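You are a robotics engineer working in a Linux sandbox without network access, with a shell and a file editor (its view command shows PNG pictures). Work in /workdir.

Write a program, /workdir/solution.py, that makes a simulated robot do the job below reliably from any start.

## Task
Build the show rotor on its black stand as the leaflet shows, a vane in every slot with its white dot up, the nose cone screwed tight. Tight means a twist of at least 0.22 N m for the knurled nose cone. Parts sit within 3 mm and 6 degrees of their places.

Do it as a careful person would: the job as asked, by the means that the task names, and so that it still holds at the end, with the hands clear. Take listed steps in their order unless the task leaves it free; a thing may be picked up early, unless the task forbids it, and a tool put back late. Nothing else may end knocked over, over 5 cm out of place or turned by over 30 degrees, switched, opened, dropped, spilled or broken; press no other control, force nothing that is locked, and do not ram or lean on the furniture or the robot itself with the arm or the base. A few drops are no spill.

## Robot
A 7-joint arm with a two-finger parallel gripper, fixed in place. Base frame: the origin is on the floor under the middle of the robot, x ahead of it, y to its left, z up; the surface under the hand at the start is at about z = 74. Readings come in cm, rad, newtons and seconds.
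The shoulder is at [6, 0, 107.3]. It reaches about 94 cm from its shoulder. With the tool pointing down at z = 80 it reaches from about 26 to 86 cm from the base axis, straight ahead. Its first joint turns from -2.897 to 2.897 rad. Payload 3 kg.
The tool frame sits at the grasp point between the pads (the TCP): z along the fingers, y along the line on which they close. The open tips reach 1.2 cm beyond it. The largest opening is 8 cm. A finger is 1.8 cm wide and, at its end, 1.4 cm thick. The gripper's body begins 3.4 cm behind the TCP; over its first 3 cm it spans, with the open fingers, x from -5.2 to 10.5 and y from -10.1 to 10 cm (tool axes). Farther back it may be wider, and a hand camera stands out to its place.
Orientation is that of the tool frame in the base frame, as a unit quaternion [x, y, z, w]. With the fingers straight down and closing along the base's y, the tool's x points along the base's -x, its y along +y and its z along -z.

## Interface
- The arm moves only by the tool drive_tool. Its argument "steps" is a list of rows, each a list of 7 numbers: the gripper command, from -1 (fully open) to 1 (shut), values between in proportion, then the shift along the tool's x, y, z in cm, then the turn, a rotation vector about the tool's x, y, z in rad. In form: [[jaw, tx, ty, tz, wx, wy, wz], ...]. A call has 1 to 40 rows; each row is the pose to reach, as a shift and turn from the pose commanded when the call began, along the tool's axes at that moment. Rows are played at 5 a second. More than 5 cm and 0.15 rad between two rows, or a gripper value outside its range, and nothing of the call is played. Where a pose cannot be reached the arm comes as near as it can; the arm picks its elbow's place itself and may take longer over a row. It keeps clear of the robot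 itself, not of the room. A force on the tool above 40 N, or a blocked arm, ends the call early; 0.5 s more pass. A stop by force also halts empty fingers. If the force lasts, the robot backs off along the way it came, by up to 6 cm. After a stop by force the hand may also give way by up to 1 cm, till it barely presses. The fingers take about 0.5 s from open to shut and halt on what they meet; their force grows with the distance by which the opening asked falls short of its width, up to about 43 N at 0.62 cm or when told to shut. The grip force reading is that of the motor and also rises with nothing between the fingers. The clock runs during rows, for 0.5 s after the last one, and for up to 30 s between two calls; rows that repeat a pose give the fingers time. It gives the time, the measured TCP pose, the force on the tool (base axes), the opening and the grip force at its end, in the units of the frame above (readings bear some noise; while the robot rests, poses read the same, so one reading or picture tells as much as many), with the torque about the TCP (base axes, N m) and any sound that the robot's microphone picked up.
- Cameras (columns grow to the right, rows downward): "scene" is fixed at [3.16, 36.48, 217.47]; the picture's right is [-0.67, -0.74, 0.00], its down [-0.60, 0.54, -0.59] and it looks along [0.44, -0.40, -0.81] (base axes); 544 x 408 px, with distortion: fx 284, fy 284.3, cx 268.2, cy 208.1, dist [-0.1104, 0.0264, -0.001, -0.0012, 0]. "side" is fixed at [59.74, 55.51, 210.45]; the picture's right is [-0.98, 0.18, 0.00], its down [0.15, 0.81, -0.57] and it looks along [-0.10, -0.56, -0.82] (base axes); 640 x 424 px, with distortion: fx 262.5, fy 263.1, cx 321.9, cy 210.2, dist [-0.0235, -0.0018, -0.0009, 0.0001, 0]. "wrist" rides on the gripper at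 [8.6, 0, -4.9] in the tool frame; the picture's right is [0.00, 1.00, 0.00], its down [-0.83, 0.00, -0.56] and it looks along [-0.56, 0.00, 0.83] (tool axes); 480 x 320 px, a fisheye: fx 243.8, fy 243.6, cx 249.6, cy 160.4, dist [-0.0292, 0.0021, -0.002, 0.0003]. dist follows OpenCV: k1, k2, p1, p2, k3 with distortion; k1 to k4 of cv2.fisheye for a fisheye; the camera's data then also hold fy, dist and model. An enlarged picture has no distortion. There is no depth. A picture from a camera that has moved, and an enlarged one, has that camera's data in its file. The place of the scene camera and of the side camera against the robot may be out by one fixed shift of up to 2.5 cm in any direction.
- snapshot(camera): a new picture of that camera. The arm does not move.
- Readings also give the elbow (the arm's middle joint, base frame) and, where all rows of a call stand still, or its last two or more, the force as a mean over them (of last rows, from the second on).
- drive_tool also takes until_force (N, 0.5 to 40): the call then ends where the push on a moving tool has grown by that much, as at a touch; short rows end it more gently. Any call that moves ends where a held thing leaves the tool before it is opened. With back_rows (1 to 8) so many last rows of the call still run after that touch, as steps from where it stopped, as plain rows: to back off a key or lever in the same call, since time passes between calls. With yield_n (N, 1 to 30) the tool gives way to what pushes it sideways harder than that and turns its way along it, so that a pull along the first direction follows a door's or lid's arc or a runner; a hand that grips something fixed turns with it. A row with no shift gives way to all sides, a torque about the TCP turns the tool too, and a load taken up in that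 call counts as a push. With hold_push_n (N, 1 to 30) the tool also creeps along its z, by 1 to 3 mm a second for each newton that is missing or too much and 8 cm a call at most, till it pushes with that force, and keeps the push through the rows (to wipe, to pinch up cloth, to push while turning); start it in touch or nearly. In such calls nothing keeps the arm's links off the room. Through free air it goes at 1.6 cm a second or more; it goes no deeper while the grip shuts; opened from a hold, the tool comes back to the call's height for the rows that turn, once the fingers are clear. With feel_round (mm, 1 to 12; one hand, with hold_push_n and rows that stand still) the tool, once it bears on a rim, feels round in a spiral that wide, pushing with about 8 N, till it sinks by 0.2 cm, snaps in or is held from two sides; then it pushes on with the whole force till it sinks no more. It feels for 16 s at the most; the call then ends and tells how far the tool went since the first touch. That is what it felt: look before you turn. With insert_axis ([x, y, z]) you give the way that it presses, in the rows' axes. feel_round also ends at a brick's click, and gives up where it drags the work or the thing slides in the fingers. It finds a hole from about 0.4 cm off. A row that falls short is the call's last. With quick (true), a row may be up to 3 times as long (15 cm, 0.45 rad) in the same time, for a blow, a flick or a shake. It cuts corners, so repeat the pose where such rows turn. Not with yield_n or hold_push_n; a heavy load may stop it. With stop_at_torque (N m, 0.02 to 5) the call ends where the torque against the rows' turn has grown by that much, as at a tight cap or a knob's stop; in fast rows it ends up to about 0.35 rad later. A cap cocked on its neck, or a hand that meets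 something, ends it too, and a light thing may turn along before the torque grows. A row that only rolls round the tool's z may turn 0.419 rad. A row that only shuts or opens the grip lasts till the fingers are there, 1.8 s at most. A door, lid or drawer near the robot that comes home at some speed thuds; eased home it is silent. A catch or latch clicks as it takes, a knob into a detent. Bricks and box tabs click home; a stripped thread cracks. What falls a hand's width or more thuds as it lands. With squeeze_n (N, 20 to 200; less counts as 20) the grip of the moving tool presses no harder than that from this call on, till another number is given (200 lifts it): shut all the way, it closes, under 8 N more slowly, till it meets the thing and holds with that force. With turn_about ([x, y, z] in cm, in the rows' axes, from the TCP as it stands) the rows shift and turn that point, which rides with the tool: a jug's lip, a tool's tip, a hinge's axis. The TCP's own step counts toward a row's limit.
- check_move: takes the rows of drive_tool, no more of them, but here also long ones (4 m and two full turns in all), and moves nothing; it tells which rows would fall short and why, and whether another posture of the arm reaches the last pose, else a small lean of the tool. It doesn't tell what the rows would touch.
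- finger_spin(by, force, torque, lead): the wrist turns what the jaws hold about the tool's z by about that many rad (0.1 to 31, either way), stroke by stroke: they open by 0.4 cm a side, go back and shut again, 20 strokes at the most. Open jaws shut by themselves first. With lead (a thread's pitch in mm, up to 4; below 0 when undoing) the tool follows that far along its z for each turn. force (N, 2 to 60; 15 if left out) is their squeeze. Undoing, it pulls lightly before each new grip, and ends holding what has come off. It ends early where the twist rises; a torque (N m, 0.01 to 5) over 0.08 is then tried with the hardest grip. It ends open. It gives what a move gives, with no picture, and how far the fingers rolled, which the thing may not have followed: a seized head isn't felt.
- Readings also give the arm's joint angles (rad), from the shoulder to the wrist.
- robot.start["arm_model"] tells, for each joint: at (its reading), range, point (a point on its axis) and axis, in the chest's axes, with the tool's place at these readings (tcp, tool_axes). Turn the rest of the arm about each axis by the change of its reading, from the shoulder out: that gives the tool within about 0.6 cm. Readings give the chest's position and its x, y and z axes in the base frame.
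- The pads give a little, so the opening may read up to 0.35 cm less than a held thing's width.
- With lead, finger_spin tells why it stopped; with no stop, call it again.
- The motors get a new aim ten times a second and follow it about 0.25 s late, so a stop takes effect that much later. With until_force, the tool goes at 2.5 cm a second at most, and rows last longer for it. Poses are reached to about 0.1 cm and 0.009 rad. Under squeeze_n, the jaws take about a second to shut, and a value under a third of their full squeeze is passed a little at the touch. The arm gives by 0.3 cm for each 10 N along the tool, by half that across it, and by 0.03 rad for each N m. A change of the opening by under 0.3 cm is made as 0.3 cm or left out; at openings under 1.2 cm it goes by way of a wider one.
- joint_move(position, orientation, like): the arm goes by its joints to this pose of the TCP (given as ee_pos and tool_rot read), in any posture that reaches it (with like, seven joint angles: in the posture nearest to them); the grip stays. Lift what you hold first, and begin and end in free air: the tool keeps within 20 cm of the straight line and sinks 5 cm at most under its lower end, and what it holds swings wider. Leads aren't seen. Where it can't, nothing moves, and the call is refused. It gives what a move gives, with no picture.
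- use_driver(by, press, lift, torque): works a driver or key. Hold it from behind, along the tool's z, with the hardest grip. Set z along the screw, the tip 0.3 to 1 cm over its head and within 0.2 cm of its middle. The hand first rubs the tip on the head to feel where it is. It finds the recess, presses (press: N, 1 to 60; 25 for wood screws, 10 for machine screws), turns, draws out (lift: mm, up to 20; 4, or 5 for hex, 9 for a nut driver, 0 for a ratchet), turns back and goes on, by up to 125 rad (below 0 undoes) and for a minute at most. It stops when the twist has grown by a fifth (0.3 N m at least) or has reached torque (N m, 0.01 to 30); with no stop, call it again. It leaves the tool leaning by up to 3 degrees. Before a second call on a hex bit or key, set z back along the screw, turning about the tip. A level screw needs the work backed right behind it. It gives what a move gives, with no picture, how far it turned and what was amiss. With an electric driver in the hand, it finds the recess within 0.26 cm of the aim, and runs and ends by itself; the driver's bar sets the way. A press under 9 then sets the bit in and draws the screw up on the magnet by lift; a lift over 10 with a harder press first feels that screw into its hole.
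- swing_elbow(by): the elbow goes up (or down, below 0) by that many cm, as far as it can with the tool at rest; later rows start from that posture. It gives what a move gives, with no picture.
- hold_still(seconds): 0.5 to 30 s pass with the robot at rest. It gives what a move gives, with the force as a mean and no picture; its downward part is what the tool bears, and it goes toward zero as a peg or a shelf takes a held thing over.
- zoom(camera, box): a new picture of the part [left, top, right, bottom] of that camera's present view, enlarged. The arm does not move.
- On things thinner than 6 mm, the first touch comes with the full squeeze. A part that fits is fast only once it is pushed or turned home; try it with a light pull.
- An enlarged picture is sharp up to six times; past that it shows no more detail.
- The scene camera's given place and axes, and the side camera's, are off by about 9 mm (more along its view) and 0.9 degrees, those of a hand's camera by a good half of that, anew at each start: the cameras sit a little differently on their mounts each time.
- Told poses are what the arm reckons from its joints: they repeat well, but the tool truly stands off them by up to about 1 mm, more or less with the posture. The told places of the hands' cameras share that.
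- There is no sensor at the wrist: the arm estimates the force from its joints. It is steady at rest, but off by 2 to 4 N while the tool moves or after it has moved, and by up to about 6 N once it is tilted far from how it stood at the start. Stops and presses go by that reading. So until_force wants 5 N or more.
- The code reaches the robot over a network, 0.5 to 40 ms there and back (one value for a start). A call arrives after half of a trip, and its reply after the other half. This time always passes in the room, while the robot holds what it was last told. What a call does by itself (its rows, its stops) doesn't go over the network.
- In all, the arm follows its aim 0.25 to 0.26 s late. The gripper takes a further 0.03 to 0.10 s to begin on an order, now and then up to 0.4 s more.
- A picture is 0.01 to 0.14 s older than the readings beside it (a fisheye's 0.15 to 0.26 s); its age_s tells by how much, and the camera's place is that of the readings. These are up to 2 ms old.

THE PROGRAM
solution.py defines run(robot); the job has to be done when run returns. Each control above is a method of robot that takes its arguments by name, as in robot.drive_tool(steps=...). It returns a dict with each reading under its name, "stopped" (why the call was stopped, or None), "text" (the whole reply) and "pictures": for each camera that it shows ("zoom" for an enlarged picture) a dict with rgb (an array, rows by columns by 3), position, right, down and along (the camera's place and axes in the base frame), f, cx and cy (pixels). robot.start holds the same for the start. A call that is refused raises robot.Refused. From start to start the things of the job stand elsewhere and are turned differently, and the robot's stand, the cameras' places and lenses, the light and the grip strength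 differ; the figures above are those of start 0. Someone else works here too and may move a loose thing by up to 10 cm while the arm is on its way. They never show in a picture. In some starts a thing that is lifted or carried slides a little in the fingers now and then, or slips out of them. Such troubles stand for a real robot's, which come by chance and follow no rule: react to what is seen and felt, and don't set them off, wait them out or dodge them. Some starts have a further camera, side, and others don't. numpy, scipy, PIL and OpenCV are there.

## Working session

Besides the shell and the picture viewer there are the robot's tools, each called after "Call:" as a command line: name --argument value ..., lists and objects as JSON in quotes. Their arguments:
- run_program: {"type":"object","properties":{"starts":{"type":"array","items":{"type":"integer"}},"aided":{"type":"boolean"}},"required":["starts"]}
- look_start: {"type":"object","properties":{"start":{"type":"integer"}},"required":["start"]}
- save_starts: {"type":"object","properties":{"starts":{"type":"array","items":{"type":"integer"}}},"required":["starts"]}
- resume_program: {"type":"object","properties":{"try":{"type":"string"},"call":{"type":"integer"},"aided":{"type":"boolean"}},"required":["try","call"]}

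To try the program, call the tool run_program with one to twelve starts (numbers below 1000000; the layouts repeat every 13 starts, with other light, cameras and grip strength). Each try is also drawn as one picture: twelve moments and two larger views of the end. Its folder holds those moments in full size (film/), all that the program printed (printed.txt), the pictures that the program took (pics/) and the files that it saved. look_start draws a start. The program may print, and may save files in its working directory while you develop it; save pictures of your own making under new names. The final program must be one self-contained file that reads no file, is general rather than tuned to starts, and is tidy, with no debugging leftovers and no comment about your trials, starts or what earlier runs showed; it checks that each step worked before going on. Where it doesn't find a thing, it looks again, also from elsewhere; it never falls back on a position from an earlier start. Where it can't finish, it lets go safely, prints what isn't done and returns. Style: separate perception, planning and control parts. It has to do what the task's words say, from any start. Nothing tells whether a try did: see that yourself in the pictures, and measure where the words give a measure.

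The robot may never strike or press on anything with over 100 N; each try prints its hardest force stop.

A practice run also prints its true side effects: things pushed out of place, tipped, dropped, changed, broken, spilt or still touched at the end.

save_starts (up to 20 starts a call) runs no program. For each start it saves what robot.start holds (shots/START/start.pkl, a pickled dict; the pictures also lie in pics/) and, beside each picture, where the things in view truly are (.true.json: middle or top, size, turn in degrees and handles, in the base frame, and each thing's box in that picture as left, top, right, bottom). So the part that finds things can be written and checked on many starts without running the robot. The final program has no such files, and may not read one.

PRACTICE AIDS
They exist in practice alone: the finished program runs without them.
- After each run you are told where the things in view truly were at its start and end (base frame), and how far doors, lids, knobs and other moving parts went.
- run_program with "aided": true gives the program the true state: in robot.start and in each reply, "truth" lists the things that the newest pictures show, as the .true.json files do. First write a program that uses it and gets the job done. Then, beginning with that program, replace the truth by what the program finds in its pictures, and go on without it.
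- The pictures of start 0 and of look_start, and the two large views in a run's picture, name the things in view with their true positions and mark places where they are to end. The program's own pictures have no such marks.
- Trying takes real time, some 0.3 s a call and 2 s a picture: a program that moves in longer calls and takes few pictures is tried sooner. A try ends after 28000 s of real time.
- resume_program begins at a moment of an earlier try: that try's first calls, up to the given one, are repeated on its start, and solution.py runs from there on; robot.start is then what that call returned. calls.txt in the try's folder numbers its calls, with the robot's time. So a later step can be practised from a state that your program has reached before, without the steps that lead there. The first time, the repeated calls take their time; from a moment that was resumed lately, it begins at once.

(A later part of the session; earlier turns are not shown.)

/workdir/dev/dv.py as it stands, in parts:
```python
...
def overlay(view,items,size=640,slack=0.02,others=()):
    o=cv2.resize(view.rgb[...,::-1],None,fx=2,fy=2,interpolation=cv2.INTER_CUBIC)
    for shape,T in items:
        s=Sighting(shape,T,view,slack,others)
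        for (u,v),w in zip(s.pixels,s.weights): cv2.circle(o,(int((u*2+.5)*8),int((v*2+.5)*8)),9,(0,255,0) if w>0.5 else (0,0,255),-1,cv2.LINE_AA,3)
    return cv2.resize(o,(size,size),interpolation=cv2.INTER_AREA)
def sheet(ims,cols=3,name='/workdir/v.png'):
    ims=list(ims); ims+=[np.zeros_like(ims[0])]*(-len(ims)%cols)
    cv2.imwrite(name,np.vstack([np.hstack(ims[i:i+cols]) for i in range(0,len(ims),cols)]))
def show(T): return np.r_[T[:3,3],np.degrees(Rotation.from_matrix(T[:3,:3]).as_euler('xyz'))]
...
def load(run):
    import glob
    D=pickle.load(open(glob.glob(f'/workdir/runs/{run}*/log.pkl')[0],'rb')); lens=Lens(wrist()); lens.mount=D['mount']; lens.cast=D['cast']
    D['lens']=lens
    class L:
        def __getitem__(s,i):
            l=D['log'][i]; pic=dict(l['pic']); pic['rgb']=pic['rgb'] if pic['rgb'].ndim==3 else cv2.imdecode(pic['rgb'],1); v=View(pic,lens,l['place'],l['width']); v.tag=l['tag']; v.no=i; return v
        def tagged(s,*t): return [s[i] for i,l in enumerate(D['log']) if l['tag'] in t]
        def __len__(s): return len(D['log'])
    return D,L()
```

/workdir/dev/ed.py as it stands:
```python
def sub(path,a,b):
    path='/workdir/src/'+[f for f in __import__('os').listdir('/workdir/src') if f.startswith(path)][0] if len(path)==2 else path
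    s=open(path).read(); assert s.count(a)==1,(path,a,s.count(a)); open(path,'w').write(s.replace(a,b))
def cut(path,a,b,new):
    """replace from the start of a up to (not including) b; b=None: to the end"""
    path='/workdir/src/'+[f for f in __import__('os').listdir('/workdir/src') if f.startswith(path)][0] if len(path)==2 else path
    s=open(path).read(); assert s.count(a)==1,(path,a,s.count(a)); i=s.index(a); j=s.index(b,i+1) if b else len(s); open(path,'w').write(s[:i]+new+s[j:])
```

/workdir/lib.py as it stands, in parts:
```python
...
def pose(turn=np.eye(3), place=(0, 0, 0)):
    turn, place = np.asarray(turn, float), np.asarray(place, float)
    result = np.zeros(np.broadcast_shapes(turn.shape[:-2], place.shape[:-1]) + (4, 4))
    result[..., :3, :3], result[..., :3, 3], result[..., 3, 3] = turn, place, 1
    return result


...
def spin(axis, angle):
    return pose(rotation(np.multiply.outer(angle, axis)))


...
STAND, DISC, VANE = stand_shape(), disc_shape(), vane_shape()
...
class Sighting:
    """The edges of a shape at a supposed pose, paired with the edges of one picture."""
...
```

Call:
run_program --starts '[1,2,3,4,5,6,7,8,9,10,11,12]'

```text
start 1: the program ran to its end; ended at 391 s after 270 calls; force stops 5, the hardest at 44 N; side effects: none; picture: runs/014_start1/film.png
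truly, at the start (base frame, cm): slotted rotor disc middle [24.7, 50.1, 76.1], turned -26.0 degrees; locking plate middle [45.9, 32.2, 75.0], turned -12.0 degrees; rotor vane middle [39.2, 55.2, 75.2], turned 27.0 degrees; rotor vane middle [38.9, 41.5, 75.2], turned 67.0 degrees; rotor vane middle [56.7, 62.1, 75.2], turned 50.0 degrees; rotor vane middle [27.4, 62.9, 75.2], turned -124.0 degrees; rotor vane middle [31.0, 79.1, 75.2], turned -60.0 degrees; rotor vane middle [66.3, 43.9, 75.4], turned -47.0 degrees; rotor vane middle [63.3, 15.1, 75.2], turned 166.0 degrees; rotor vane middle [84.0, 21.8, 75.2], turned -105.0 degrees; rotor vane middle [53.1, 54.7, 75.2], turned 99.0 degrees; rotor vane middle [56.9, 26.5, 75.2], turned 48.0 degrees; knurled nose cone middle [52.1, 19.5, 76.1], turned -31.0 degrees; vane holder middle [69.3, 33.9, 74.7], turned -76.0 degrees
truly, at the end (base frame, cm): slotted rotor disc middle [50.5, 44.9, 81.1], turned 138.0 degrees; locking plate middle [45.9, 32.2, 75.0], turned -12.0 degrees; rotor vane middle [55.2, 40.7, 82.1], turned -42.0 degrees; rotor vane middle [29.9, 44.6, 75.2], turned 37.0 degrees; rotor vane middle [38.4, 20.9, 75.2], turned 40.0 degrees; rotor vane middle [27.4, 62.9, 75.2], turned -124.0 degrees; rotor vane middle [31.0, 79.1, 75.2], turned -60.0 degrees; rotor vane middle [66.3, 43.9, 75.4], turned -47.0 degrees; rotor vane middle [63.3, 15.1, 75.2], turned 166.0 degrees; rotor vane middle [84.0, 21.8, 75.2], turned -105.0 degrees; rotor vane middle [31.1, 30.1, 75.2], turned 60.0 degrees; rotor vane middle [56.9, 26.5, 75.2], turned 48.0 degrees; knurled nose cone middle [52.1, 19.5, 76.1], turned -31.0 degrees; vane holder middle [69.3, 33.9, 74.7], turned -76.0 degrees; vane holder middle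 [43.4, 66.1, 74.7], turned -45.0 degrees; show rotor leaflet middle [77.9, 64.9, 87.3], turned -45.0 degrees
Setback: no part can be taken.
Setback: the disc does not go on.
Setback: the disc does not go on.
Setback: the vane is not in the fingers as it should be.
Setback: the vane is not in the fingers as it should be.
Setback: the arm did not arrive (the force on the tool passed its limit at 43 N (the readings are from after the stop); the commanded pose is now the measured one).
Setback: the arm did not arrive (the force on the tool passed its limit at 41 N (the readings are from after the stop); the commanded pose is now the measured one).
Setback: the arm did not arrive (the force on the tool passed its limit at 43 N (the readings are from after the stop); the commanded pose is now the measured one).
Setback: the arm did not arrive (the force on the tool passed its limit at 44 N (the readings are from after the stop); the commanded pose is now the measured one).
Setback: the arm did not arrive (the force on the tool passed its limit at 44 N (the readings are from after the stop); the commanded pose is now the measured one).
Setback: the arm did not arrive (stopped in row 3: the held thing left the tool; the commanded pose is now the measured one).
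Gave up: the same step failed again and again. Not mounted: vane, vane, vane, vane, vane, vane, vane, vane, vane, vane, locking plate, nose cone.

start 2: the program ran to its end; ended at 1341 s after 1021 calls; force stops 0; side effects: none; picture: runs/014_start2/film.png
truly, at the start (base frame, cm): slotted rotor disc middle [49.9, 44.6, 76.1], turned 106.0 degrees; locking plate middle [43.3, 10.9, 75.0], turned -177.0 degrees; rotor vane middle [54.4, 6.7, 75.2], turned -33.0 degrees; rotor vane middle [75.3, 47.5, 75.2], turned -109.0 degrees; rotor vane middle [67.0, 18.6, 75.2], turned 147.0 degrees; rotor vane middle [64.8, 51.4, 74.9], turned 143.0 degrees; rotor vane middle [56.6, 26.2, 75.2], turned -5.0 degrees; rotor vane middle [71.0, 10.0, 75.2], turned -90.0 degrees; rotor vane middle [54.3, -3.7, 75.2], turned 94.0 degrees; rotor vane middle [63.6, -23.8, 75.2], turned 83.0 degrees; rotor vane middle [63.3, -3.6, 75.5], turned 135.0 degrees; rotor vane middle [67.7, -12.5, 75.5], turned 64.0 degrees; knurled nose cone middle [46.7, -14.8, 76.1], turned -124.0 degrees
truly, at the end (base frame, cm): slotted rotor disc middle [57.5, 16.0, 81.1], turned 90.0 degrees; locking plate middle [43.3, 10.9, 75.0], turned -177.0 degrees; rotor vane middle [51.2, 14.0, 80.3], turned -162.0 degrees; rotor vane middle [63.8, 14.0, 80.3], turned -18.0 degrees; rotor vane middle [57.5, 9.4, 80.3], turned -90.0 degrees; rotor vane middle [42.5, 31.0, 74.9], turned 21.0 degrees; rotor vane middle [53.6, 10.7, 80.3], turned -126.0 degrees; rotor vane middle [57.5, 22.6, 80.3], turned 90.0 degrees; rotor vane middle [53.6, 21.4, 80.3], turned 126.0 degrees; rotor vane middle [63.6, -23.8, 75.2], turned 83.0 degrees; rotor vane middle [51.2, 18.1, 80.3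], turned 162.0 degrees; rotor vane middle [61.4, 10.7, 80.3], turned -54.0 degrees; knurled nose cone middle [46.7, -14.8, 76.1], turned -124.0 degrees; vane holder middle [64.5, 39.0, 74.7], turned -112.0 degrees
Setback: the vane cannot be taken the right way.
Setback: the vane cannot be taken the right way.
Setback: the vane cannot be taken the right way.
Setback: the vane cannot be taken the right way.
Setback: the vane cannot be taken the right way.
Setback: the vane cannot be taken the right way.
Setback: the vane cannot be taken the right way.
Setback: the vane cannot be taken the right way.
Gave up: the same step failed again and again. Not mounted: vane, vane, locking plate, nose cone.

start 3: the program ran to its end; ended at 631 s after 481 calls; force stops 0; side effects: br vane0 is still touched; picture: runs/014_start3/film.png
truly, at the start (base frame, cm): slotted rotor disc middle [41.6, 30.1, 76.1], turned 66.0 degrees; locking plate middle [48.0, -3.4, 75.0], turned 35.0 degrees; rotor vane middle [78.4, 49.5, 75.2], turned -74.0 degrees; rotor vane middle [66.5, 30.6, 75.6], turned 132.0 degrees; rotor vane middle [66.9, 36.0, 75.6], turned 180.0 degrees; rotor vane middle [57.6, 27.4, 75.2], turned 155.0 degrees; rotor vane middle [57.9, 44.5, 75.2], turned -52.0 degrees; rotor vane middle [67.7, 5.1, 75.2], turned 157.0 degrees; rotor vane middle [58.1, -10.8, 75.2], turned 87.0 degrees; rotor vane middle [68.1, 16.9, 75.2], turned -55.0 degrees; rotor vane middle [81.0, -10.3, 75.2], turned -9.0 degrees; rotor vane middle [49.2, -15.1, 75.2], turned -1.0 degrees; knurled nose cone middle [69.5, -22.5, 76.1], turned 17.0 degrees
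truly, at the end (base frame, cm): slotted rotor disc middle [57.5, 16.0, 81.1], turned 92.0 degrees; locking plate middle [48.0, -3.4, 75.0], turned 35.0 degrees; rotor vane middle [78.3, 49.7, 86.4], turned -74.0 degrees; rotor vane middle [53.4, 21.2, 80.3], turned 128.0 degrees; rotor vane middle [53.8, 10.5, 80.3], turned -124.0 degrees; rotor vane middle [57.3, 22.6, 80.3], turned 92.0 degrees; rotor vane middle [61.6, 10.8, 80.3], turned -52.0 degrees; rotor vane middle [63.7, 18.3, 80.3], turned 20.0 degrees; rotor vane middle [63.9, 14.2, 80.3], turned -16.0 degrees; knurled nose cone middle [69.5, -22.5, 76.1], turned 17.0 degrees; vane holder middle [67.4, 36.2, 74.7], turned -89.0 degrees; show rotor leaflet middle [85.7, 15.6, 87.3], turned -96.0 degrees
Setback: the vane is not in the fingers as it should be.
Setback: no free way.
Setback: no free way.
Setback: no free way.
Setback: no free way.
Setback: no free way.
Setback: the arm did not arrive (None).
Setback: the arm did not arrive (None).
Setback: the arm did not arrive (None).
Setback: the arm did not arrive (None).
Setback: the arm did not arrive (None).
Setback: the arm did not arrive (None).
Setback: the arm did not arrive (None).
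Setback: the arm did not arrive (None).
Gave up: the same step failed again and again. Not mounted: vane, locking plate, nose cone.

start 4: the program ran to its end; ended at 1065 s after 687 calls; force stops 0; side effects: none; picture: runs/014_start4/film.png
truly, at the start (base frame, cm): slotted rotor disc middle [49.8, 55.3, 76.1], turned 172.0 degrees; locking plate middle [55.8, 35.1, 75.0], turned -88.0 degrees; rotor vane middle [74.4, 39.2, 75.2], turned 80.0 degrees; rotor vane middle [74.7, 25.6, 75.2], turned -112.0 degrees; rotor vane middle [75.5, 55.9, 75.2], turned 66.0 degrees; rotor vane middle [65.2, 36.8, 75.6], turned -52.0 degrees; rotor vane middle [63.4, 24.6, 75.2], turned 129.0 degrees; rotor vane middle [73.6, 1.4, 75.2], turned -137.0 degrees; rotor vane middle [66.5, -15.4, 75.2], turned -101.0 degrees; rotor vane middle [55.2, 0.7, 75.2], turned -57.0 degrees; rotor vane middle [60.9, -4.9, 75.4], turned 100.0 degrees; rotor vane middle [75.1, 10.9, 75.2], turned -87.0 degrees; knurled nose cone middle [47.5, 22.1, 76.1], turned -129.0 degrees; vane holder middle [65.9, 2.4, 74.7], turned -92.0 degrees
truly, at the end (base frame, cm): slotted rotor disc middle [57.5, 21.0, 81.1], turned 89.0 degrees; locking plate middle [55.8, 35.1, 75.0], turned -88.0 degrees; rotor vane middle [57.6, 27.6, 80.3], turned 89.0 degrees; rotor vane middle [57.4, 14.4, 80.3], turned -91.0 degrees; rotor vane middle [51.2, 19.0, 80.3], turned -163.0 degrees; rotor vane middle [61.4, 26.3, 80.3], turned 53.0 degrees; rotor vane middle [63.8, 23.0, 80.3], turned 17.0 degrees; rotor vane middle [53.7, 26.4, 80.3], turned 125.0 degrees; rotor vane middle [51.2, 23.1, 80.3], turned 161.0 degrees; rotor vane middle [63.8, 18.9, 80.3], turned -19.0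 degrees; rotor vane middle [60.9, -4.9, 75.4], turned 100.0 degrees; rotor vane middle [61.3, 15.6, 80.3], turned -55.0 degrees; knurled nose cone middle [36.5, 23.9, 76.1], turned -49.0 degrees
Setback: the vane's pose is unclear.
Setback: the vane was not found.
Setback: the vane was not found.
Setback: the vane was not found.
Setback: the vane was not found.
Setback: the vane was not found.
Setback: the vane was not found.
Setback: the vane was not found.
Setback: the vane was not found.
Gave up: the same step failed again and again. Not mounted: vane, locking plate, nose cone.

start 5: the program ran to its end; ended at 650 s after 448 calls; force stops 0; side effects: br vane4 is still touched; picture: runs/014_start5/film.png
truly, at the start (base frame, cm): slotted rotor disc middle [35.7, 22.9, 76.1], turned -97.0 degrees; locking plate middle [48.1, -1.0, 75.0], turned 118.0 degrees; rotor vane middle [72.1, 24.9, 75.2], turned 12.0 degrees; rotor vane middle [58.1, 50.4, 75.2], turned 0.0 degrees; rotor vane middle [73.8, 10.7, 75.2], turned 99.0 degrees; rotor vane middle [44.9, 11.4, 75.2], turned -180.0 degrees; rotor vane middle [59.1, 60.8, 75.2], turned 35.0 degrees; rotor vane middle [63.3, -20.8, 75.2], turned -166.0 degrees; rotor vane middle [57.6, -12.4, 75.2], turned 0.0 degrees; rotor vane middle [74.7, -2.6, 75.2], turned -100.0 degrees; rotor vane middle [66.2, 13.7, 75.2], turned -124.0 degrees; rotor vane middle [72.0, -19.6, 75.2], turned -34.0 degrees; knurled nose cone middle [46.1, -11.6, 76.1], turned -172.0 degrees; vane holder middle [67.4, -4.0, 74.7], turned -90.0 degrees
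truly, at the end (base frame, cm): slotted rotor disc middle [57.5, 16.0, 81.1], turned -89.0 degrees; locking plate middle [48.1, -1.0, 75.0], turned 118.0 degrees; rotor vane middle [51.2, 18.0, 80.3], turned 163.0 degrees; rotor vane middle [61.4, 10.7, 80.3], turned -53.0 degrees; rotor vane middle [51.2, 13.9, 80.3], turned -161.0 degrees; rotor vane middle [53.5, 21.3, 80.3], turned 127.0 degrees; rotor vane middle [61.3, 21.4, 84.7], turned 54.0 degrees; rotor vane middle [63.8, 14.1, 80.3], turned -17.0 degrees; rotor vane middle [57.6, 9.4, 80.3], turned -89.0 degrees; rotor vane middle [53.7, 10.6, 80.3], turned -125.0 degrees; rotor vane middle [57.4, 22.6, 80.3], turned 91.0 degrees; rotor vane middle [63.7, 18.1, 80.3], turned 19.0 degrees; knurled nose cone middle [46.1, -11.6, 76.1], turned -172.0 degrees; vane holder middle [67.4, 36.0, 74.7], turned -90.0 degrees; vane holder middle [67.4, -4.0, 74.7], turned -90.0 degrees; show rotor leaflet middle [90.0, 13.9, 87.3], turned -86.0 degrees
Setback: the arm did not arrive (the held thing left the tool; the commanded pose is now the measured one).
Setback: the arm did not arrive (the held thing left the tool; the commanded pose is now the measured one).
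Setback: the arm did not arrive (the held thing left the tool; the commanded pose is now the measured one).
Setback: the arm did not arrive (the held thing left the tool; the commanded pose is now the measured one).
Setback: the arm did not arrive (stopped in row 5: the held thing left the tool; the commanded pose is now the measured one).
Setback: the vane has turned in the fingers.
Setback: there is no way to set the vane down.
Setback: there is no way to set the vane down.
Setback: there is no way to set the vane down.
Setback: there is no way to set the vane down.
Setback: there is no way to set the vane down.
Setback: there is no way to set the vane down.
Setback: there is no way to set the vane down.
Gave up: the same step failed again and again. Not mounted: vane, locking plate, nose cone.

start 6: the program ran to its end; ended at 378 s after 279 calls; force stops 0; side effects: br vane6 is still touched; picture: runs/014_start6/film.png
truly, at the start (base frame, cm): slotted rotor disc middle [53.2, 42.8, 76.1], turned -134.0 degrees; locking plate middle [46.6, 7.5, 75.0], turned -115.0 degrees; rotor vane middle [67.5, 48.8, 75.2], turned -125.0 degrees; rotor vane middle [81.7, 43.1, 75.2], turned 65.0 degrees; rotor vane middle [67.9, 18.3, 75.2], turned 16.0 degrees; rotor vane middle [53.8, 29.8, 75.2], turned -171.0 degrees; rotor vane middle [66.0, 27.7, 75.6], turned 179.0 degrees; rotor vane middle [46.2, 23.2, 75.2], turned 51.0 degrees; rotor vane middle [33.1, 7.8, 75.2], turned -179.0 degrees; rotor vane middle [55.4, -13.4, 75.2], turned -42.0 degrees; rotor vane middle [44.2, -22.9, 75.2], turned -53.0 degrees; rotor vane middle [68.8, 10.4, 75.2], turned -52.0 degrees; knurled nose cone middle [41.8, -13.0, 76.1], turned -11.0 degrees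; vane holder middle [67.4, -4.0, 74.7], turned -90.0 degrees
truly, at the end (base frame, cm): slotted rotor disc middle [57.5, 16.0, 81.1], turned -89.0 degrees; locking plate middle [46.6, 7.5, 75.0], turned -115.0 degrees; rotor vane middle [67.5, 48.8, 75.2], turned -125.0 degrees; rotor vane middle [81.7, 43.1, 75.2], turned 65.0 degrees; rotor vane middle [57.4, 22.6, 80.3], turned 91.0 degrees; rotor vane middle [51.2, 17.9, 80.3], turned 163.0 degrees; rotor vane middle [51.3, 13.9, 80.3], turned -161.0 degrees; rotor vane middle [53.7, 10.6, 80.3], turned -125.0 degrees; rotor vane middle [33.2, 7.9, 82.1], turned -178.0 degrees; rotor vane middle [55.4, -13.4, 75.2], turned -42.0 degrees; rotor vane middle [44.2, -22.9, 75.2], turned -53.0 degrees; rotor vane middle [53.6, 21.3, 80.3], turned 127.0 degrees; knurled nose cone middle [41.8, -13.0, 76.1], turned -11.0 degrees; vane holder middle [67.4, -4.0, 74.7], turned -90.0 degrees; vane holder middle [66.5, 35.0, 74.7], turned -91.0 degrees
Setback: the vane does not go on.
Setback: the vane is not in the fingers as it should be.
Setback: no free way.
Setback: no free way.
Setback: no free way.
Setback: no free way.
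Setback: no free way.
Setback: no free way.
Setback: no free way.
Setback: no free way.
Gave up: the same step failed again and again. Not mounted: vane, vane, vane, vane, vane, locking plate, nose cone.

start 7: the program ran to its end; ended at 942 s after 498 calls; force stops 0; side effects: none; picture: runs/014_start7/film.png
truly, at the start (base frame, cm): slotted rotor disc middle [55.6, -6.3, 76.1], turned -94.0 degrees; locking plate middle [63.6, -59.1, 75.0], turned 3.0 degrees; rotor vane middle [78.3, 16.4, 75.2], turned -161.0 degrees; rotor vane middle [84.5, 8.8, 75.2], turned 93.0 degrees; rotor vane middle [73.4, -21.5, 75.2], turned -33.0 degrees; rotor vane middle [53.2, -17.2, 75.2], turned -57.0 degrees; rotor vane middle [71.9, -6.2, 75.6], turned 180.0 degrees; rotor vane middle [55.1, -29.2, 75.2], turned 15.0 degrees; rotor vane middle [65.8, -35.2, 75.2], turned -85.0 degrees; rotor vane middle [48.4, -38.3, 75.2], turned 134.0 degrees; rotor vane middle [57.3, -36.4, 75.2], turned 71.0 degrees; rotor vane middle [79.1, -34.5, 75.2], turned -81.0 degrees; knurled nose cone middle [48.4, -52.3, 76.1], turned 145.0 degrees
truly, at the end (base frame, cm): slotted rotor disc middle [62.5, -19.0, 81.1], turned -90.0 degrees; locking plate middle [62.5, -19.0, 82.8], turned -145.0 degrees; rotor vane middle [66.3, -13.7, 80.5], turned 54.0 degrees; rotor vane middle [68.7, -16.9, 80.5], turned 18.0 degrees; rotor vane middle [62.5, -12.4, 80.5], turned 90.0 degrees; rotor vane middle [56.3, -21.0, 80.5], turned -162.0 degrees; rotor vane middle [58.7, -24.3, 80.5], turned -126.0 degrees; rotor vane middle [58.6, -13.7, 80.5], turned 126.0 degrees; rotor vane middle [68.7, -21.0, 80.5], turned -18.0 degrees; rotor vane middle [62.5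, -25.5, 80.5], turned -90.0 degrees; rotor vane middle [56.3, -17.0, 80.5], turned 162.0 degrees; rotor vane middle [66.4, -24.3, 80.5], turned -54.0 degrees; knurled nose cone middle [62.5, -19.0, 85.9], turned 20.0 degrees; vane holder middle [72.4, -39.0, 74.7], turned -90.0 degrees; vane holder middle [72.3, 1.2, 74.7], turned -90.0 degrees; show rotor leaflet middle [93.2, -18.8, 87.3], turned -93.0 degrees
Setback: the vane has turned in the fingers.
Setback: the arm did not arrive (the held thing left the tool; the commanded pose is now the measured one).
Setback: the arm did not arrive (stopped in row 5: the held thing left the tool; the commanded pose is now the measured one).
Setback: the arm did not arrive (stopped in row 3: the held thing left the tool; the commanded pose is now the measured one).
The rotor is built.

start 8: the program ran to its end; ended at 779 s after 455 calls; force stops 0; side effects: none; picture: runs/014_start8/film.png
truly, at the start (base frame, cm): slotted rotor disc middle [79.8, 7.5, 76.1], turned 90.0 degrees; locking plate middle [50.5, -7.0, 75.0], turned 100.0 degrees; rotor vane middle [56.5, 12.6, 75.2], turned -18.0 degrees; rotor vane middle [75.5, 39.5, 75.6], turned 84.0 degrees; rotor vane middle [82.1, 17.6, 75.2], turned -135.0 degrees; rotor vane middle [52.4, 22.7, 75.2], turned 11.0 degrees; rotor vane middle [66.3, 16.6, 75.2], turned -60.0 degrees; rotor vane middle [81.6, -30.4, 75.2], turned 1.0 degrees; rotor vane middle [70.6, -0.7, 75.2], turned 45.0 degrees; rotor vane middle [58.0, -30.4, 75.2], turned 41.0 degrees; rotor vane middle [76.5, -16.7, 75.6], turned 92.0 degrees; rotor vane middle [62.2, -7.9, 75.2], turned 98.0 degrees; knurled nose cone middle [70.3, -16.1, 76.1], turned -143.0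 degrees
truly, at the end (base frame, cm): slotted rotor disc middle [67.5, 6.0, 81.1], turned 91.0 degrees; locking plate middle [67.6, 6.0, 82.8], turned 116.0 degrees; rotor vane middle [67.4, 12.5, 80.5], turned 91.0 degrees; rotor vane middle [73.8, 4.0, 80.5], turned -17.0 degrees; rotor vane middle [61.3, 7.9, 80.5], turned 163.0 degrees; rotor vane middle [61.3, 3.9, 80.5], turned -161.0 degrees; rotor vane middle [71.4, 0.7, 80.5], turned -53.0 degrees; rotor vane middle [71.3, 11.3, 80.5], turned 55.0 degrees; rotor vane middle [63.7, 0.6, 80.5], turned -125.0 degrees; rotor vane middle [73.7, 8.1, 80.5], turned 19.0 degrees; rotor vane middle [67.6, -0.6, 80.5], turned -89.0 degrees; rotor vane middle [63.6, 11.2, 80.5], turned 127.0 degrees; knurled nose cone middle [67.5, 6.0, 85.9], turned 61.0 degrees; vane holder middle [79.8, -14.8, 74.7], turned -92.0 degrees; show rotor leaflet middle [98.4, -1.7, 87.3], turned -92.0 degrees; vane holder middle [75.8, 31.8, 74.7], turned -99.0 degrees
Setback: the vane is not in the fingers as it should be.
Setback: the arm did not arrive (the held thing left the tool; the commanded pose is now the measured one).
Setback: the vane has turned in the fingers.
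The rotor is built.

start 9: the program ran to its end; ended at 642 s after 450 calls; force stops 0; side effects: none; picture: runs/014_start9/film.png
truly, at the start (base frame, cm): slotted rotor disc middle [52.0, 22.0, 76.1], turned 12.0 degrees; locking plate middle [62.3, -40.2, 75.0], turned 69.0 degrees; rotor vane middle [82.7, 21.5, 75.2], turned -77.0 degrees; rotor vane middle [63.3, 30.2, 75.2], turned -32.0 degrees; rotor vane middle [68.7, 7.4, 75.2], turned -11.0 degrees; rotor vane middle [61.6, 21.8, 75.2], turned -112.0 degrees; rotor vane middle [57.6, 7.2, 75.2], turned 42.0 degrees; rotor vane middle [60.9, -15.2, 75.2], turned -135.0 degrees; rotor vane middle [57.7, -26.4, 75.2], turned 72.0 degrees; rotor vane middle [44.2, -26.0, 75.2], turned -107.0 degrees; rotor vane middle [69.2, -13.9, 75.4], turned 135.0 degrees; rotor vane middle [73.0, -34.5, 75.2], turned -166.0 degrees; knurled nose cone middle [71.4, -1.6, 76.1], turned -68.0 degrees
truly, at the end (base frame, cm): slotted rotor disc middle [62.5, 1.0, 81.1], turned -89.0 degrees; locking plate middle [62.5, 1.0, 82.8], turned 99.0 degrees; rotor vane middle [58.5, 6.3, 80.3], turned 127.0 degrees; rotor vane middle [68.8, 3.2, 80.3], turned 19.0 degrees; rotor vane middle [68.8, -0.9, 80.3], turned -17.0 degrees; rotor vane middle [66.3, 6.4, 80.3], turned 55.0 degrees; rotor vane middle [66.5, -4.2, 80.3], turned -53.0 degrees; rotor vane middle [62.4, 7.6, 80.3], turned 91.0 degrees; rotor vane middle [56.3, -1.2, 80.3], turned -161.0 degrees; rotor vane middle [62.7, -5.6, 80.3], turned -89.0 degrees; rotor vane middle [58.8, -4.4, 80.3], turned -125.0 degrees; knurled nose cone middle [77.2, 0.6, 76.1], turned -72.0 degrees; show rotor leaflet middle [93.9, -8.3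, 87.3], turned -94.0 degrees; vane holder middle [74.1, -17.9, 74.7], turned -100.0 degrees; vane holder middle [72.4, 21.0, 74.7], turned -90.0 degrees
Setback: the nose cone is not where it was.
Setback: the nose cone is not where it was.
Setback: the nose cone is not where it was.
Setback: the nose cone is not where it was.
Setback: the nose cone is not where it was.
Setback: the nose cone is not where it was.
Setback: the nose cone is not where it was.
Setback: the nose cone is not where it was.
Setback: the nose cone is not where it was.
Gave up: the same step failed again and again. Not mounted: nose cone.

start 10: the program ran to its end; ended at 323 s after 221 calls; force stops 0; side effects: br disc is still touched; picture: runs/014_start10/film.png
truly, at the start (base frame, cm): slotted rotor disc middle [35.3, 48.1, 76.1], turned 148.0 degrees; locking plate middle [49.5, 28.7, 75.0], turned -25.0 degrees; rotor vane middle [46.8, 72.0, 74.9], turned 124.0 degrees; rotor vane middle [58.9, 57.7, 75.2], turned 161.0 degrees; rotor vane middle [44.7, 52.2, 75.2], turned -36.0 degrees; rotor vane middle [35.1, 81.7, 75.2], turned 112.0 degrees; rotor vane middle [24.0, 50.1, 75.2], turned -113.0 degrees; rotor vane middle [82.8, 27.5, 75.2], turned -74.0 degrees; rotor vane middle [73.6, 25.7, 75.2], turned -149.0 degrees; rotor vane middle [63.2, 49.9, 75.3], turned 58.0 degrees; rotor vane middle [84.7, 41.3, 75.2], turned 75.0 degrees; rotor vane middle [60.6, 19.5, 75.2], turned -145.0 degrees; knurled nose cone middle [66.7, 29.4, 76.1], turned -99.0 degrees
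truly, at the end (base frame, cm): slotted rotor disc middle [50.5, 44.9, 89.2], turned 127.0 degrees; locking plate middle [49.5, 28.7, 75.0], turned -25.0 degrees; rotor vane middle [46.8, 72.0, 74.9], turned 124.0 degrees; rotor vane middle [25.1, 37.5, 75.2], turned 60.0 degrees; rotor vane middle [44.7, 52.2, 75.2], turned -36.0 degrees; rotor vane middle [35.1, 81.7, 75.2], turned 112.0 degrees; rotor vane middle [24.0, 50.1, 75.2], turned -113.0 degrees; rotor vane middle [82.8, 27.5, 75.2], turned -74.0 degrees; rotor vane middle [73.6, 25.7, 75.2], turned -149.0 degrees; rotor vane middle [34.1, 31.5, 75.2], turned 40.0 degrees; rotor vane middle [84.7, 41.3, 75.2], turned 75.0 degrees; rotor vane middle [60.6, 19.5, 75.2], turned -145.0 degrees; knurled nose cone middle [66.7, 29.4, 76.1], turned -99.0 degrees; vane holder middle [69.0, 40.0, 74.7], turned -46.0 degrees; vane holder middle [43.5, 65.6, 74.7], turned -43.0 degrees; show rotor leaflet middle [71.3, 66.5, 87.3], turned -45.0 degrees
Setback: the disc does not go on.
Setback: the disc does not go on.
Setback: the disc does not go on.
Setback: no free way.
Setback: no free way.
Setback: no free way.
Setback: no free way.
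Setback: no free way.
Gave up: the same step failed again and again. Not mounted: disc, vane, vane, vane, vane, vane, vane, vane, vane, vane, vane, locking plate, nose cone.

start 11: the program ran to its end; ended at 698 s after 510 calls; force stops 3, the hardest at 47 N; side effects: none; picture: runs/014_start11/film.png
truly, at the start (base frame, cm): slotted rotor disc middle [52.7, 44.3, 76.1], turned 176.0 degrees; locking plate middle [43.3, 8.3, 75.0], turned 13.0 degrees; rotor vane middle [69.7, 21.3, 75.2], turned 108.0 degrees; rotor vane middle [76.8, 50.5, 75.2], turned 63.0 degrees; rotor vane middle [65.0, 50.1, 75.2], turned 33.0 degrees; rotor vane middle [51.9, 23.3, 75.2], turned -19.0 degrees; rotor vane middle [50.9, 30.2, 75.2], turned 138.0 degrees; rotor vane middle [57.5, -6.8, 75.2], turned 4.0 degrees; rotor vane middle [49.8, -19.6, 75.2], turned -112.0 degrees; rotor vane middle [70.7, -21.3, 75.2], turned 161.0 degrees; rotor vane middle [44.7, -2.0, 75.2], turned 8.0 degrees; rotor vane middle [79.3, -5.8, 75.2], turned 63.0 degrees; knurled nose cone middle [46.4, -9.6, 76.1], turned -166.0 degrees
truly, at the end (base frame, cm): slotted rotor disc middle [57.5, 16.0, 81.1], turned 94.0 degrees; locking plate middle [43.3, 8.3, 75.0], turned 13.0 degrees; rotor vane middle [57.9, 9.4, 80.3], turned -86.0 degrees; rotor vane middle [76.8, 50.5, 75.2], turned 63.0 degrees; rotor vane middle [53.2, 21.2, 80.4], turned 130.0 degrees; rotor vane middle [63.9, 14.4, 80.3], turned -14.0 degrees; rotor vane middle [61.7, 10.9, 80.3], turned -50.0 degrees; rotor vane middle [61.0, 21.6, 80.3], turned 58.0 degrees; rotor vane middle [42.3, 31.1, 75.2], turned 37.0 degrees; rotor vane middle [70.7, -21.3, 75.2], turned 161.0 degrees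; rotor vane middle [63.6, 18.5, 80.3], turned 22.0 degrees; rotor vane middle [57.1, 22.6, 80.3], turned 94.0 degrees; knurled nose cone middle [46.4, -9.6, 76.1], turned -166.0 degrees; vane holder middle [67.4, 36.0, 74.7], turned -90.0 degrees
Setback: the vane has turned in the fingers.
Setback: the arm did not arrive (None).
Setback: the arm did not arrive (None).
Setback: the vane is not in the fingers as it should be.
Setback: the arm did not arrive (None).
Setback: the arm did not arrive (the force on the tool passed its limit at 40 N (the readings are from after the stop); the commanded pose is now the measured one).
Setback: the arm did not arrive (the force on the tool passed its limit at 45 N (the readings are from after the stop); the commanded pose is now the measured one).
Setback: the arm did not arrive (the force on the tool passed its limit at 47 N (the readings are from after the stop); the commanded pose is now the measured one).
Setback: the arm did not arrive (the held thing left the tool; the commanded pose is now the measured one).
Setback: the arm did not arrive (None).
Setback: the arm did not arrive (None).
Setback: the arm did not arrive (None).
Gave up: the same step failed again and again. Not mounted: vane, vane, vane, vane, locking plate, nose cone.

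start 12: the program ran to its end; ended at 241 s after 154 calls; force stops 8, the hardest at 56 N; side effects: br vane0 is still touched; picture: runs/014_start12/film.png
truly, at the start (base frame, cm): slotted rotor disc middle [55.2, 54.1, 76.1], turned 148.0 degrees; locking plate middle [45.4, 0.6, 75.0], turned 23.0 degrees; rotor vane middle [78.2, 28.8, 75.2], turned -36.0 degrees; rotor vane middle [47.5, 35.5, 75.2], turned 117.0 degrees; rotor vane middle [60.7, 36.9, 75.2], turned -132.0 degrees; rotor vane middle [70.8, 21.7, 75.2], turned -3.0 degrees; rotor vane middle [58.1, 17.5, 75.2], turned -35.0 degrees; rotor vane middle [48.1, 19.0, 75.2], turned -121.0 degrees; rotor vane middle [70.0, 28.7, 75.2], turned -106.0 degrees; rotor vane middle [80.2, 15.3, 75.2], turned -86.0 degrees; rotor vane middle [67.0, 0.9, 75.3], turned 104.0 degrees; rotor vane middle [71.0, -11.9, 75.2], turned 131.0 degrees; knurled nose cone middle [80.9, -1.8, 76.1], turned 86.0 degrees
truly, at the end (base frame, cm): slotted rotor disc middle [62.5, 26.0, 81.2], turned 92.0 degrees; locking plate middle [45.4, 0.6, 75.0], turned 23.0 degrees; rotor vane middle [62.5, 32.6, 80.9], turned 86.0 degrees; rotor vane middle [47.5, 35.5, 75.2], turned 117.0 degrees; rotor vane middle [38.6, 36.6, 75.2], turned 40.0 degrees; rotor vane middle [38.5, 26.0, 75.2], turned 40.0 degrees; rotor vane middle [56.6, 6.6, 75.2], turned -1.0 degrees; rotor vane middle [48.1, 19.0, 75.2], turned -121.0 degrees; rotor vane middle [52.0, 12.4, 75.2], turned 39.0 degrees; rotor vane middle [80.2, 15.3, 75.2], turned -86.0 degrees; rotor vane middle [67.0, 0.9, 75.3], turned 104.0 degrees; rotor vane middle [71.0, -11.9, 75.2], turned 131.0 degrees; knurled nose cone middle [80.9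, -1.8, 76.1], turned 86.0 degrees; vane holder middle [72.4, 46.0, 74.7], turned -90.0 degrees; vane holder middle [72.4, 6.0, 74.7], turned -90.0 degrees; show rotor leaflet middle [95.8, 23.7, 87.3], turned -90.0 degrees
Setback: the vane is not in the fingers as it should be.
Setback: the arm did not arrive (the force on the tool passed its limit at 41 N (the readings are from after the stop); the commanded pose is now the measured one).
Setback: the arm did not arrive (the force on the tool passed its limit at 40 N (the readings are from after the stop); the commanded pose is now the measured one).
Setback: the arm did not arrive (the force on the tool passed its limit at 52 N (the readings are from after the stop); the commanded pose is now the measured one).
Setback: the arm did not arrive (the force on the tool passed its limit at 55 N (the readings are from after the stop); the commanded pose is now the measured one).
Setback: the arm did not arrive (the force on the tool passed its limit at 56 N (the readings are from after the stop); the commanded pose is now the measured one).
Setback: the arm did not arrive (the force on the tool passed its limit at 45 N (the readings are from after the stop); the commanded pose is now the measured one).
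Setback: the arm did not arrive (the force on the tool passed its limit at 50 N (the readings are from after the stop); the commanded pose is now the measured one).
Gave up: the same step failed again and again. Not mounted: vane, vane, vane, vane, vane, vane, vane, vane, vane, vane, locking plate, nose cone.
```

```bash
cd /workdir
cat > dev/lg.sh <<'EOF'
#!/bin/sh
# lg.sh RUN FROM TO : dev log between two robot times
awk -v a=$2 -v b=$3 '{t=substr($1,2)+0; if(t>=a && t<=b) print}' /workdir/runs/$1/dev.txt | sed 's/the commanded pose.*//; s/(the readings.*//; s/  */ /g' | grep -v '] survey' | cut -c1-${4:-150}
EOF
chmod +x dev/lg.sh; grep -h '] cal' runs/014*/dev.txt; echo; grep -m1 -n '!!.*disc' runs/014_start1/dev.txt; dev/lg.sh 014_start10 0 190 | tail -22
```

```text
[38] cal 50.54 44.92 73.98 0.0 0.0 130.9
[42] cal 50.64 44.92 73.94 -0.0 0.1 127.2
[34] cal 57.42 16.02 73.93 0.0 0.2 89.9
[33] cal 62.51 25.99 74.01 0.0 -0.0 90.2
[32] cal 57.59 16.10 74.06 -0.1 -0.1 90.2
[35] cal 57.48 16.00 73.88 0.0 -0.0 90.3
[34] cal 57.50 20.88 74.06 0.0 0.1 90.1
[35] cal 57.49 16.06 74.02 -0.0 -0.0 89.8
[33] cal 57.50 15.98 74.03 0.1 0.0 90.0
[34] cal 62.53 -19.09 74.02 -0.1 0.0 89.9
[33] cal 67.56 6.02 74.06 -0.1 -0.1 90.2
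[35] cal 62.51 1.04 73.98 -0.1 -0.0 90.2

32:[172] !! #31 the disc does not go on <build persist mount lower> 0.80
[115] set down
[131] #17 inspect disc True 35.38 48.12 73.97 0.1 0.0 148.2 sup 0.76>0.78(6)
[138] #18 grip 0.02 0.01 3.55 -0.2 -0.2 91.8 w 3.75 sup 0.77 z 7.03
[143] #19 grip 0.02 0.01 3.55 -0.1 -0.2 91.8 w 3.75 sup 0.75 z 11.41
[143] lined up: base 0.68 corr [-0.03 -0.01 -0.41 -0. 0. -0. ] q [ 0.8 0.5 -0. 1.9 0. 0.8 0.1]
[146] line stopped in row 10: the force on the tool changed b off [ 0.06 -0. 4.03 -0. -0. -0. ] F [ 0.3 -1.2 -0.3] T [0.1, 0.12, 0.07] q [ 0.8 0.53 -0
[146] #20 grip 0.02 0.01 3.55 -0.1 -0.1 91.8 w 3.75 sup 0.75 z 8.92
[148] #21 grip 0.01 0.01 3.55 -0.1 -0.1 91.7 w 3.75 sup 0.74 z 12.96
[151] #22 grip 0.02 0.01 3.55 -0.1 -0.2 91.7 w 3.75 sup 0.76 z 11.37
[151] lined up: base 0.68 corr [-0.02 -0.04 -0.38 -0. 0. -0. ] q [ 0.8 0.5 -0. 1.9 0. 0.8 0.1]
[154] line stopped in row 9: the force on the tool changed by off [ 0.04 0.04 4. -0. -0. -0. ] F [ 0.1 -0.6 -0.3] T [0.14, -0.05, 0.07] q [ 0.8 0.53 -
[154] #23 grip 0.02 0.01 3.55 -0.1 -0.1 91.7 w 3.75 sup 0.75 z 8.92
[156] #24 grip 0.02 0.01 3.55 -0.1 -0.1 91.7 w 3.75 sup 0.75 z 13.00
[160] #25 grip 0.02 0.01 3.55 -0.1 -0.1 91.7 w 3.75 sup 0.76 z 11.43
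[160] lined up: base 0.68 corr [-0.04 -0.03 -0.42 -0. -0. 0.01] q [0.8 0.5 0. 1.9 0. 0.8 0.1]
[163] line stopped in row 10: the force on the tool changed b off [0.03 0.05 4.05 0. 0. 0. ] F [ 0. 0.3 -0.9] T [-0.02, -0.03, 0.11] q [ 0.78 0.52 0.0
[163] #26 grip 0.02 0.01 3.55 -0.0 0.1 91.5 w 3.75 sup 0.76 z 8.93
[165] #27 grip 0.02 0.01 3.55 -0.1 0.1 91.6 w 3.75 sup 0.75 z 12.96
[165] !! #27 the disc does not go on <build persist mount lower> 0.75
[167] #28 grip 0.02 0.01 3.55 -0.1 0.1 91.6 w 3.75 sup 0.75 z 12.95
[167] set down
[178] line stopped in row 9: the force on the tool changed by off [ 0.03 0.02 0.03 -0. 0. -0. ] F [-0.4 0.1 -2.4] T [-0.08, -0.06, 0.06] q [-0.09 0.35
```

```bash
cd /workdir && cat > dev/t19.py <<'EOF'
from dv import *
for run in sys.argv[1:]:
    D,L=load(run); V=L.tagged('cal'); T=D['things'][0][1]
    yaws=np.radians(np.arange(-90,90,2.)); t0=time.time()
    s=np.array([np.mean([Sighting(STAND,T@spin(Z,y),v,0.04,()).weights.mean() for v in V]) for y in yaws])
    o=np.argsort(-s)[:6]; print(run,show(T)[5].round(1),np.degrees(yaws[o]),s[o],np.median(s).round(3),round(time.time()-t0,1))
sheet([overlay(v,[(STAND,T)],500) for v in V])
EOF
python3 dev/t19.py 014_start1/ 014_start3 014_start11 014_start10 2>&1 | tail; sed -i "s#glob.glob(f'/workdir/runs/{run}\*/log.pkl')\[0\]#sorted(glob.glob(f'/workdir/runs/{run}*/log.pkl'),key=len)[0]#" dev/dv.py;  python3 dev/t19.py 014_start1 014_start3 014_start11 014_start10
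```

```text
Traceback (most recent call last):
  File "/workdir/dev/t19.py", line 3, in <module>
    D,L=load(run); V=L.tagged('cal'); T=D['things'][0][1]
        ~~~~^^^^^
  File "/workdir/dev/dv.py", line 20, in load
    D=pickle.load(open(glob.glob(f'/workdir/runs/{run}*/log.pkl')[0],'rb')); lens=Lens(wrist()); lens.mount=D['mount']; lens.cast=D['cast']
                       ~~~~~~~~~~~~~~~~~~~~~~~~~~~~~~~~~~~~~~~~~~^^^
IndexError: list index out of range
014_start1 130.9 [22. 44. 42. 40. 38. 36.] [nan nan nan nan nan nan] nan 39.4
014_start3 90.3 [22. 44. 42. 40. 38. 36.] [nan nan nan nan nan nan] nan 42.8
014_start11 89.9 [22. 44. 42. 40. 38. 36.] [nan nan nan nan nan nan] nan 55.5
014_start10 127.2 [22. 44. 42. 40. 38. 36.] [nan nan nan nan nan nan] nan 59.6/workdir/dev/t19.py:5: RuntimeWarning: Mean of empty slice.
  s=np.array([np.mean([Sighting(STAND,T@spin(Z,y),v,0.04,()).weights.mean() for v in V]) for y in yaws])
numpy/_core/_methods.py:144: RuntimeWarning: invalid value encountered in scalar divide
  ret = ret.dtype.type(ret / rcount)
```

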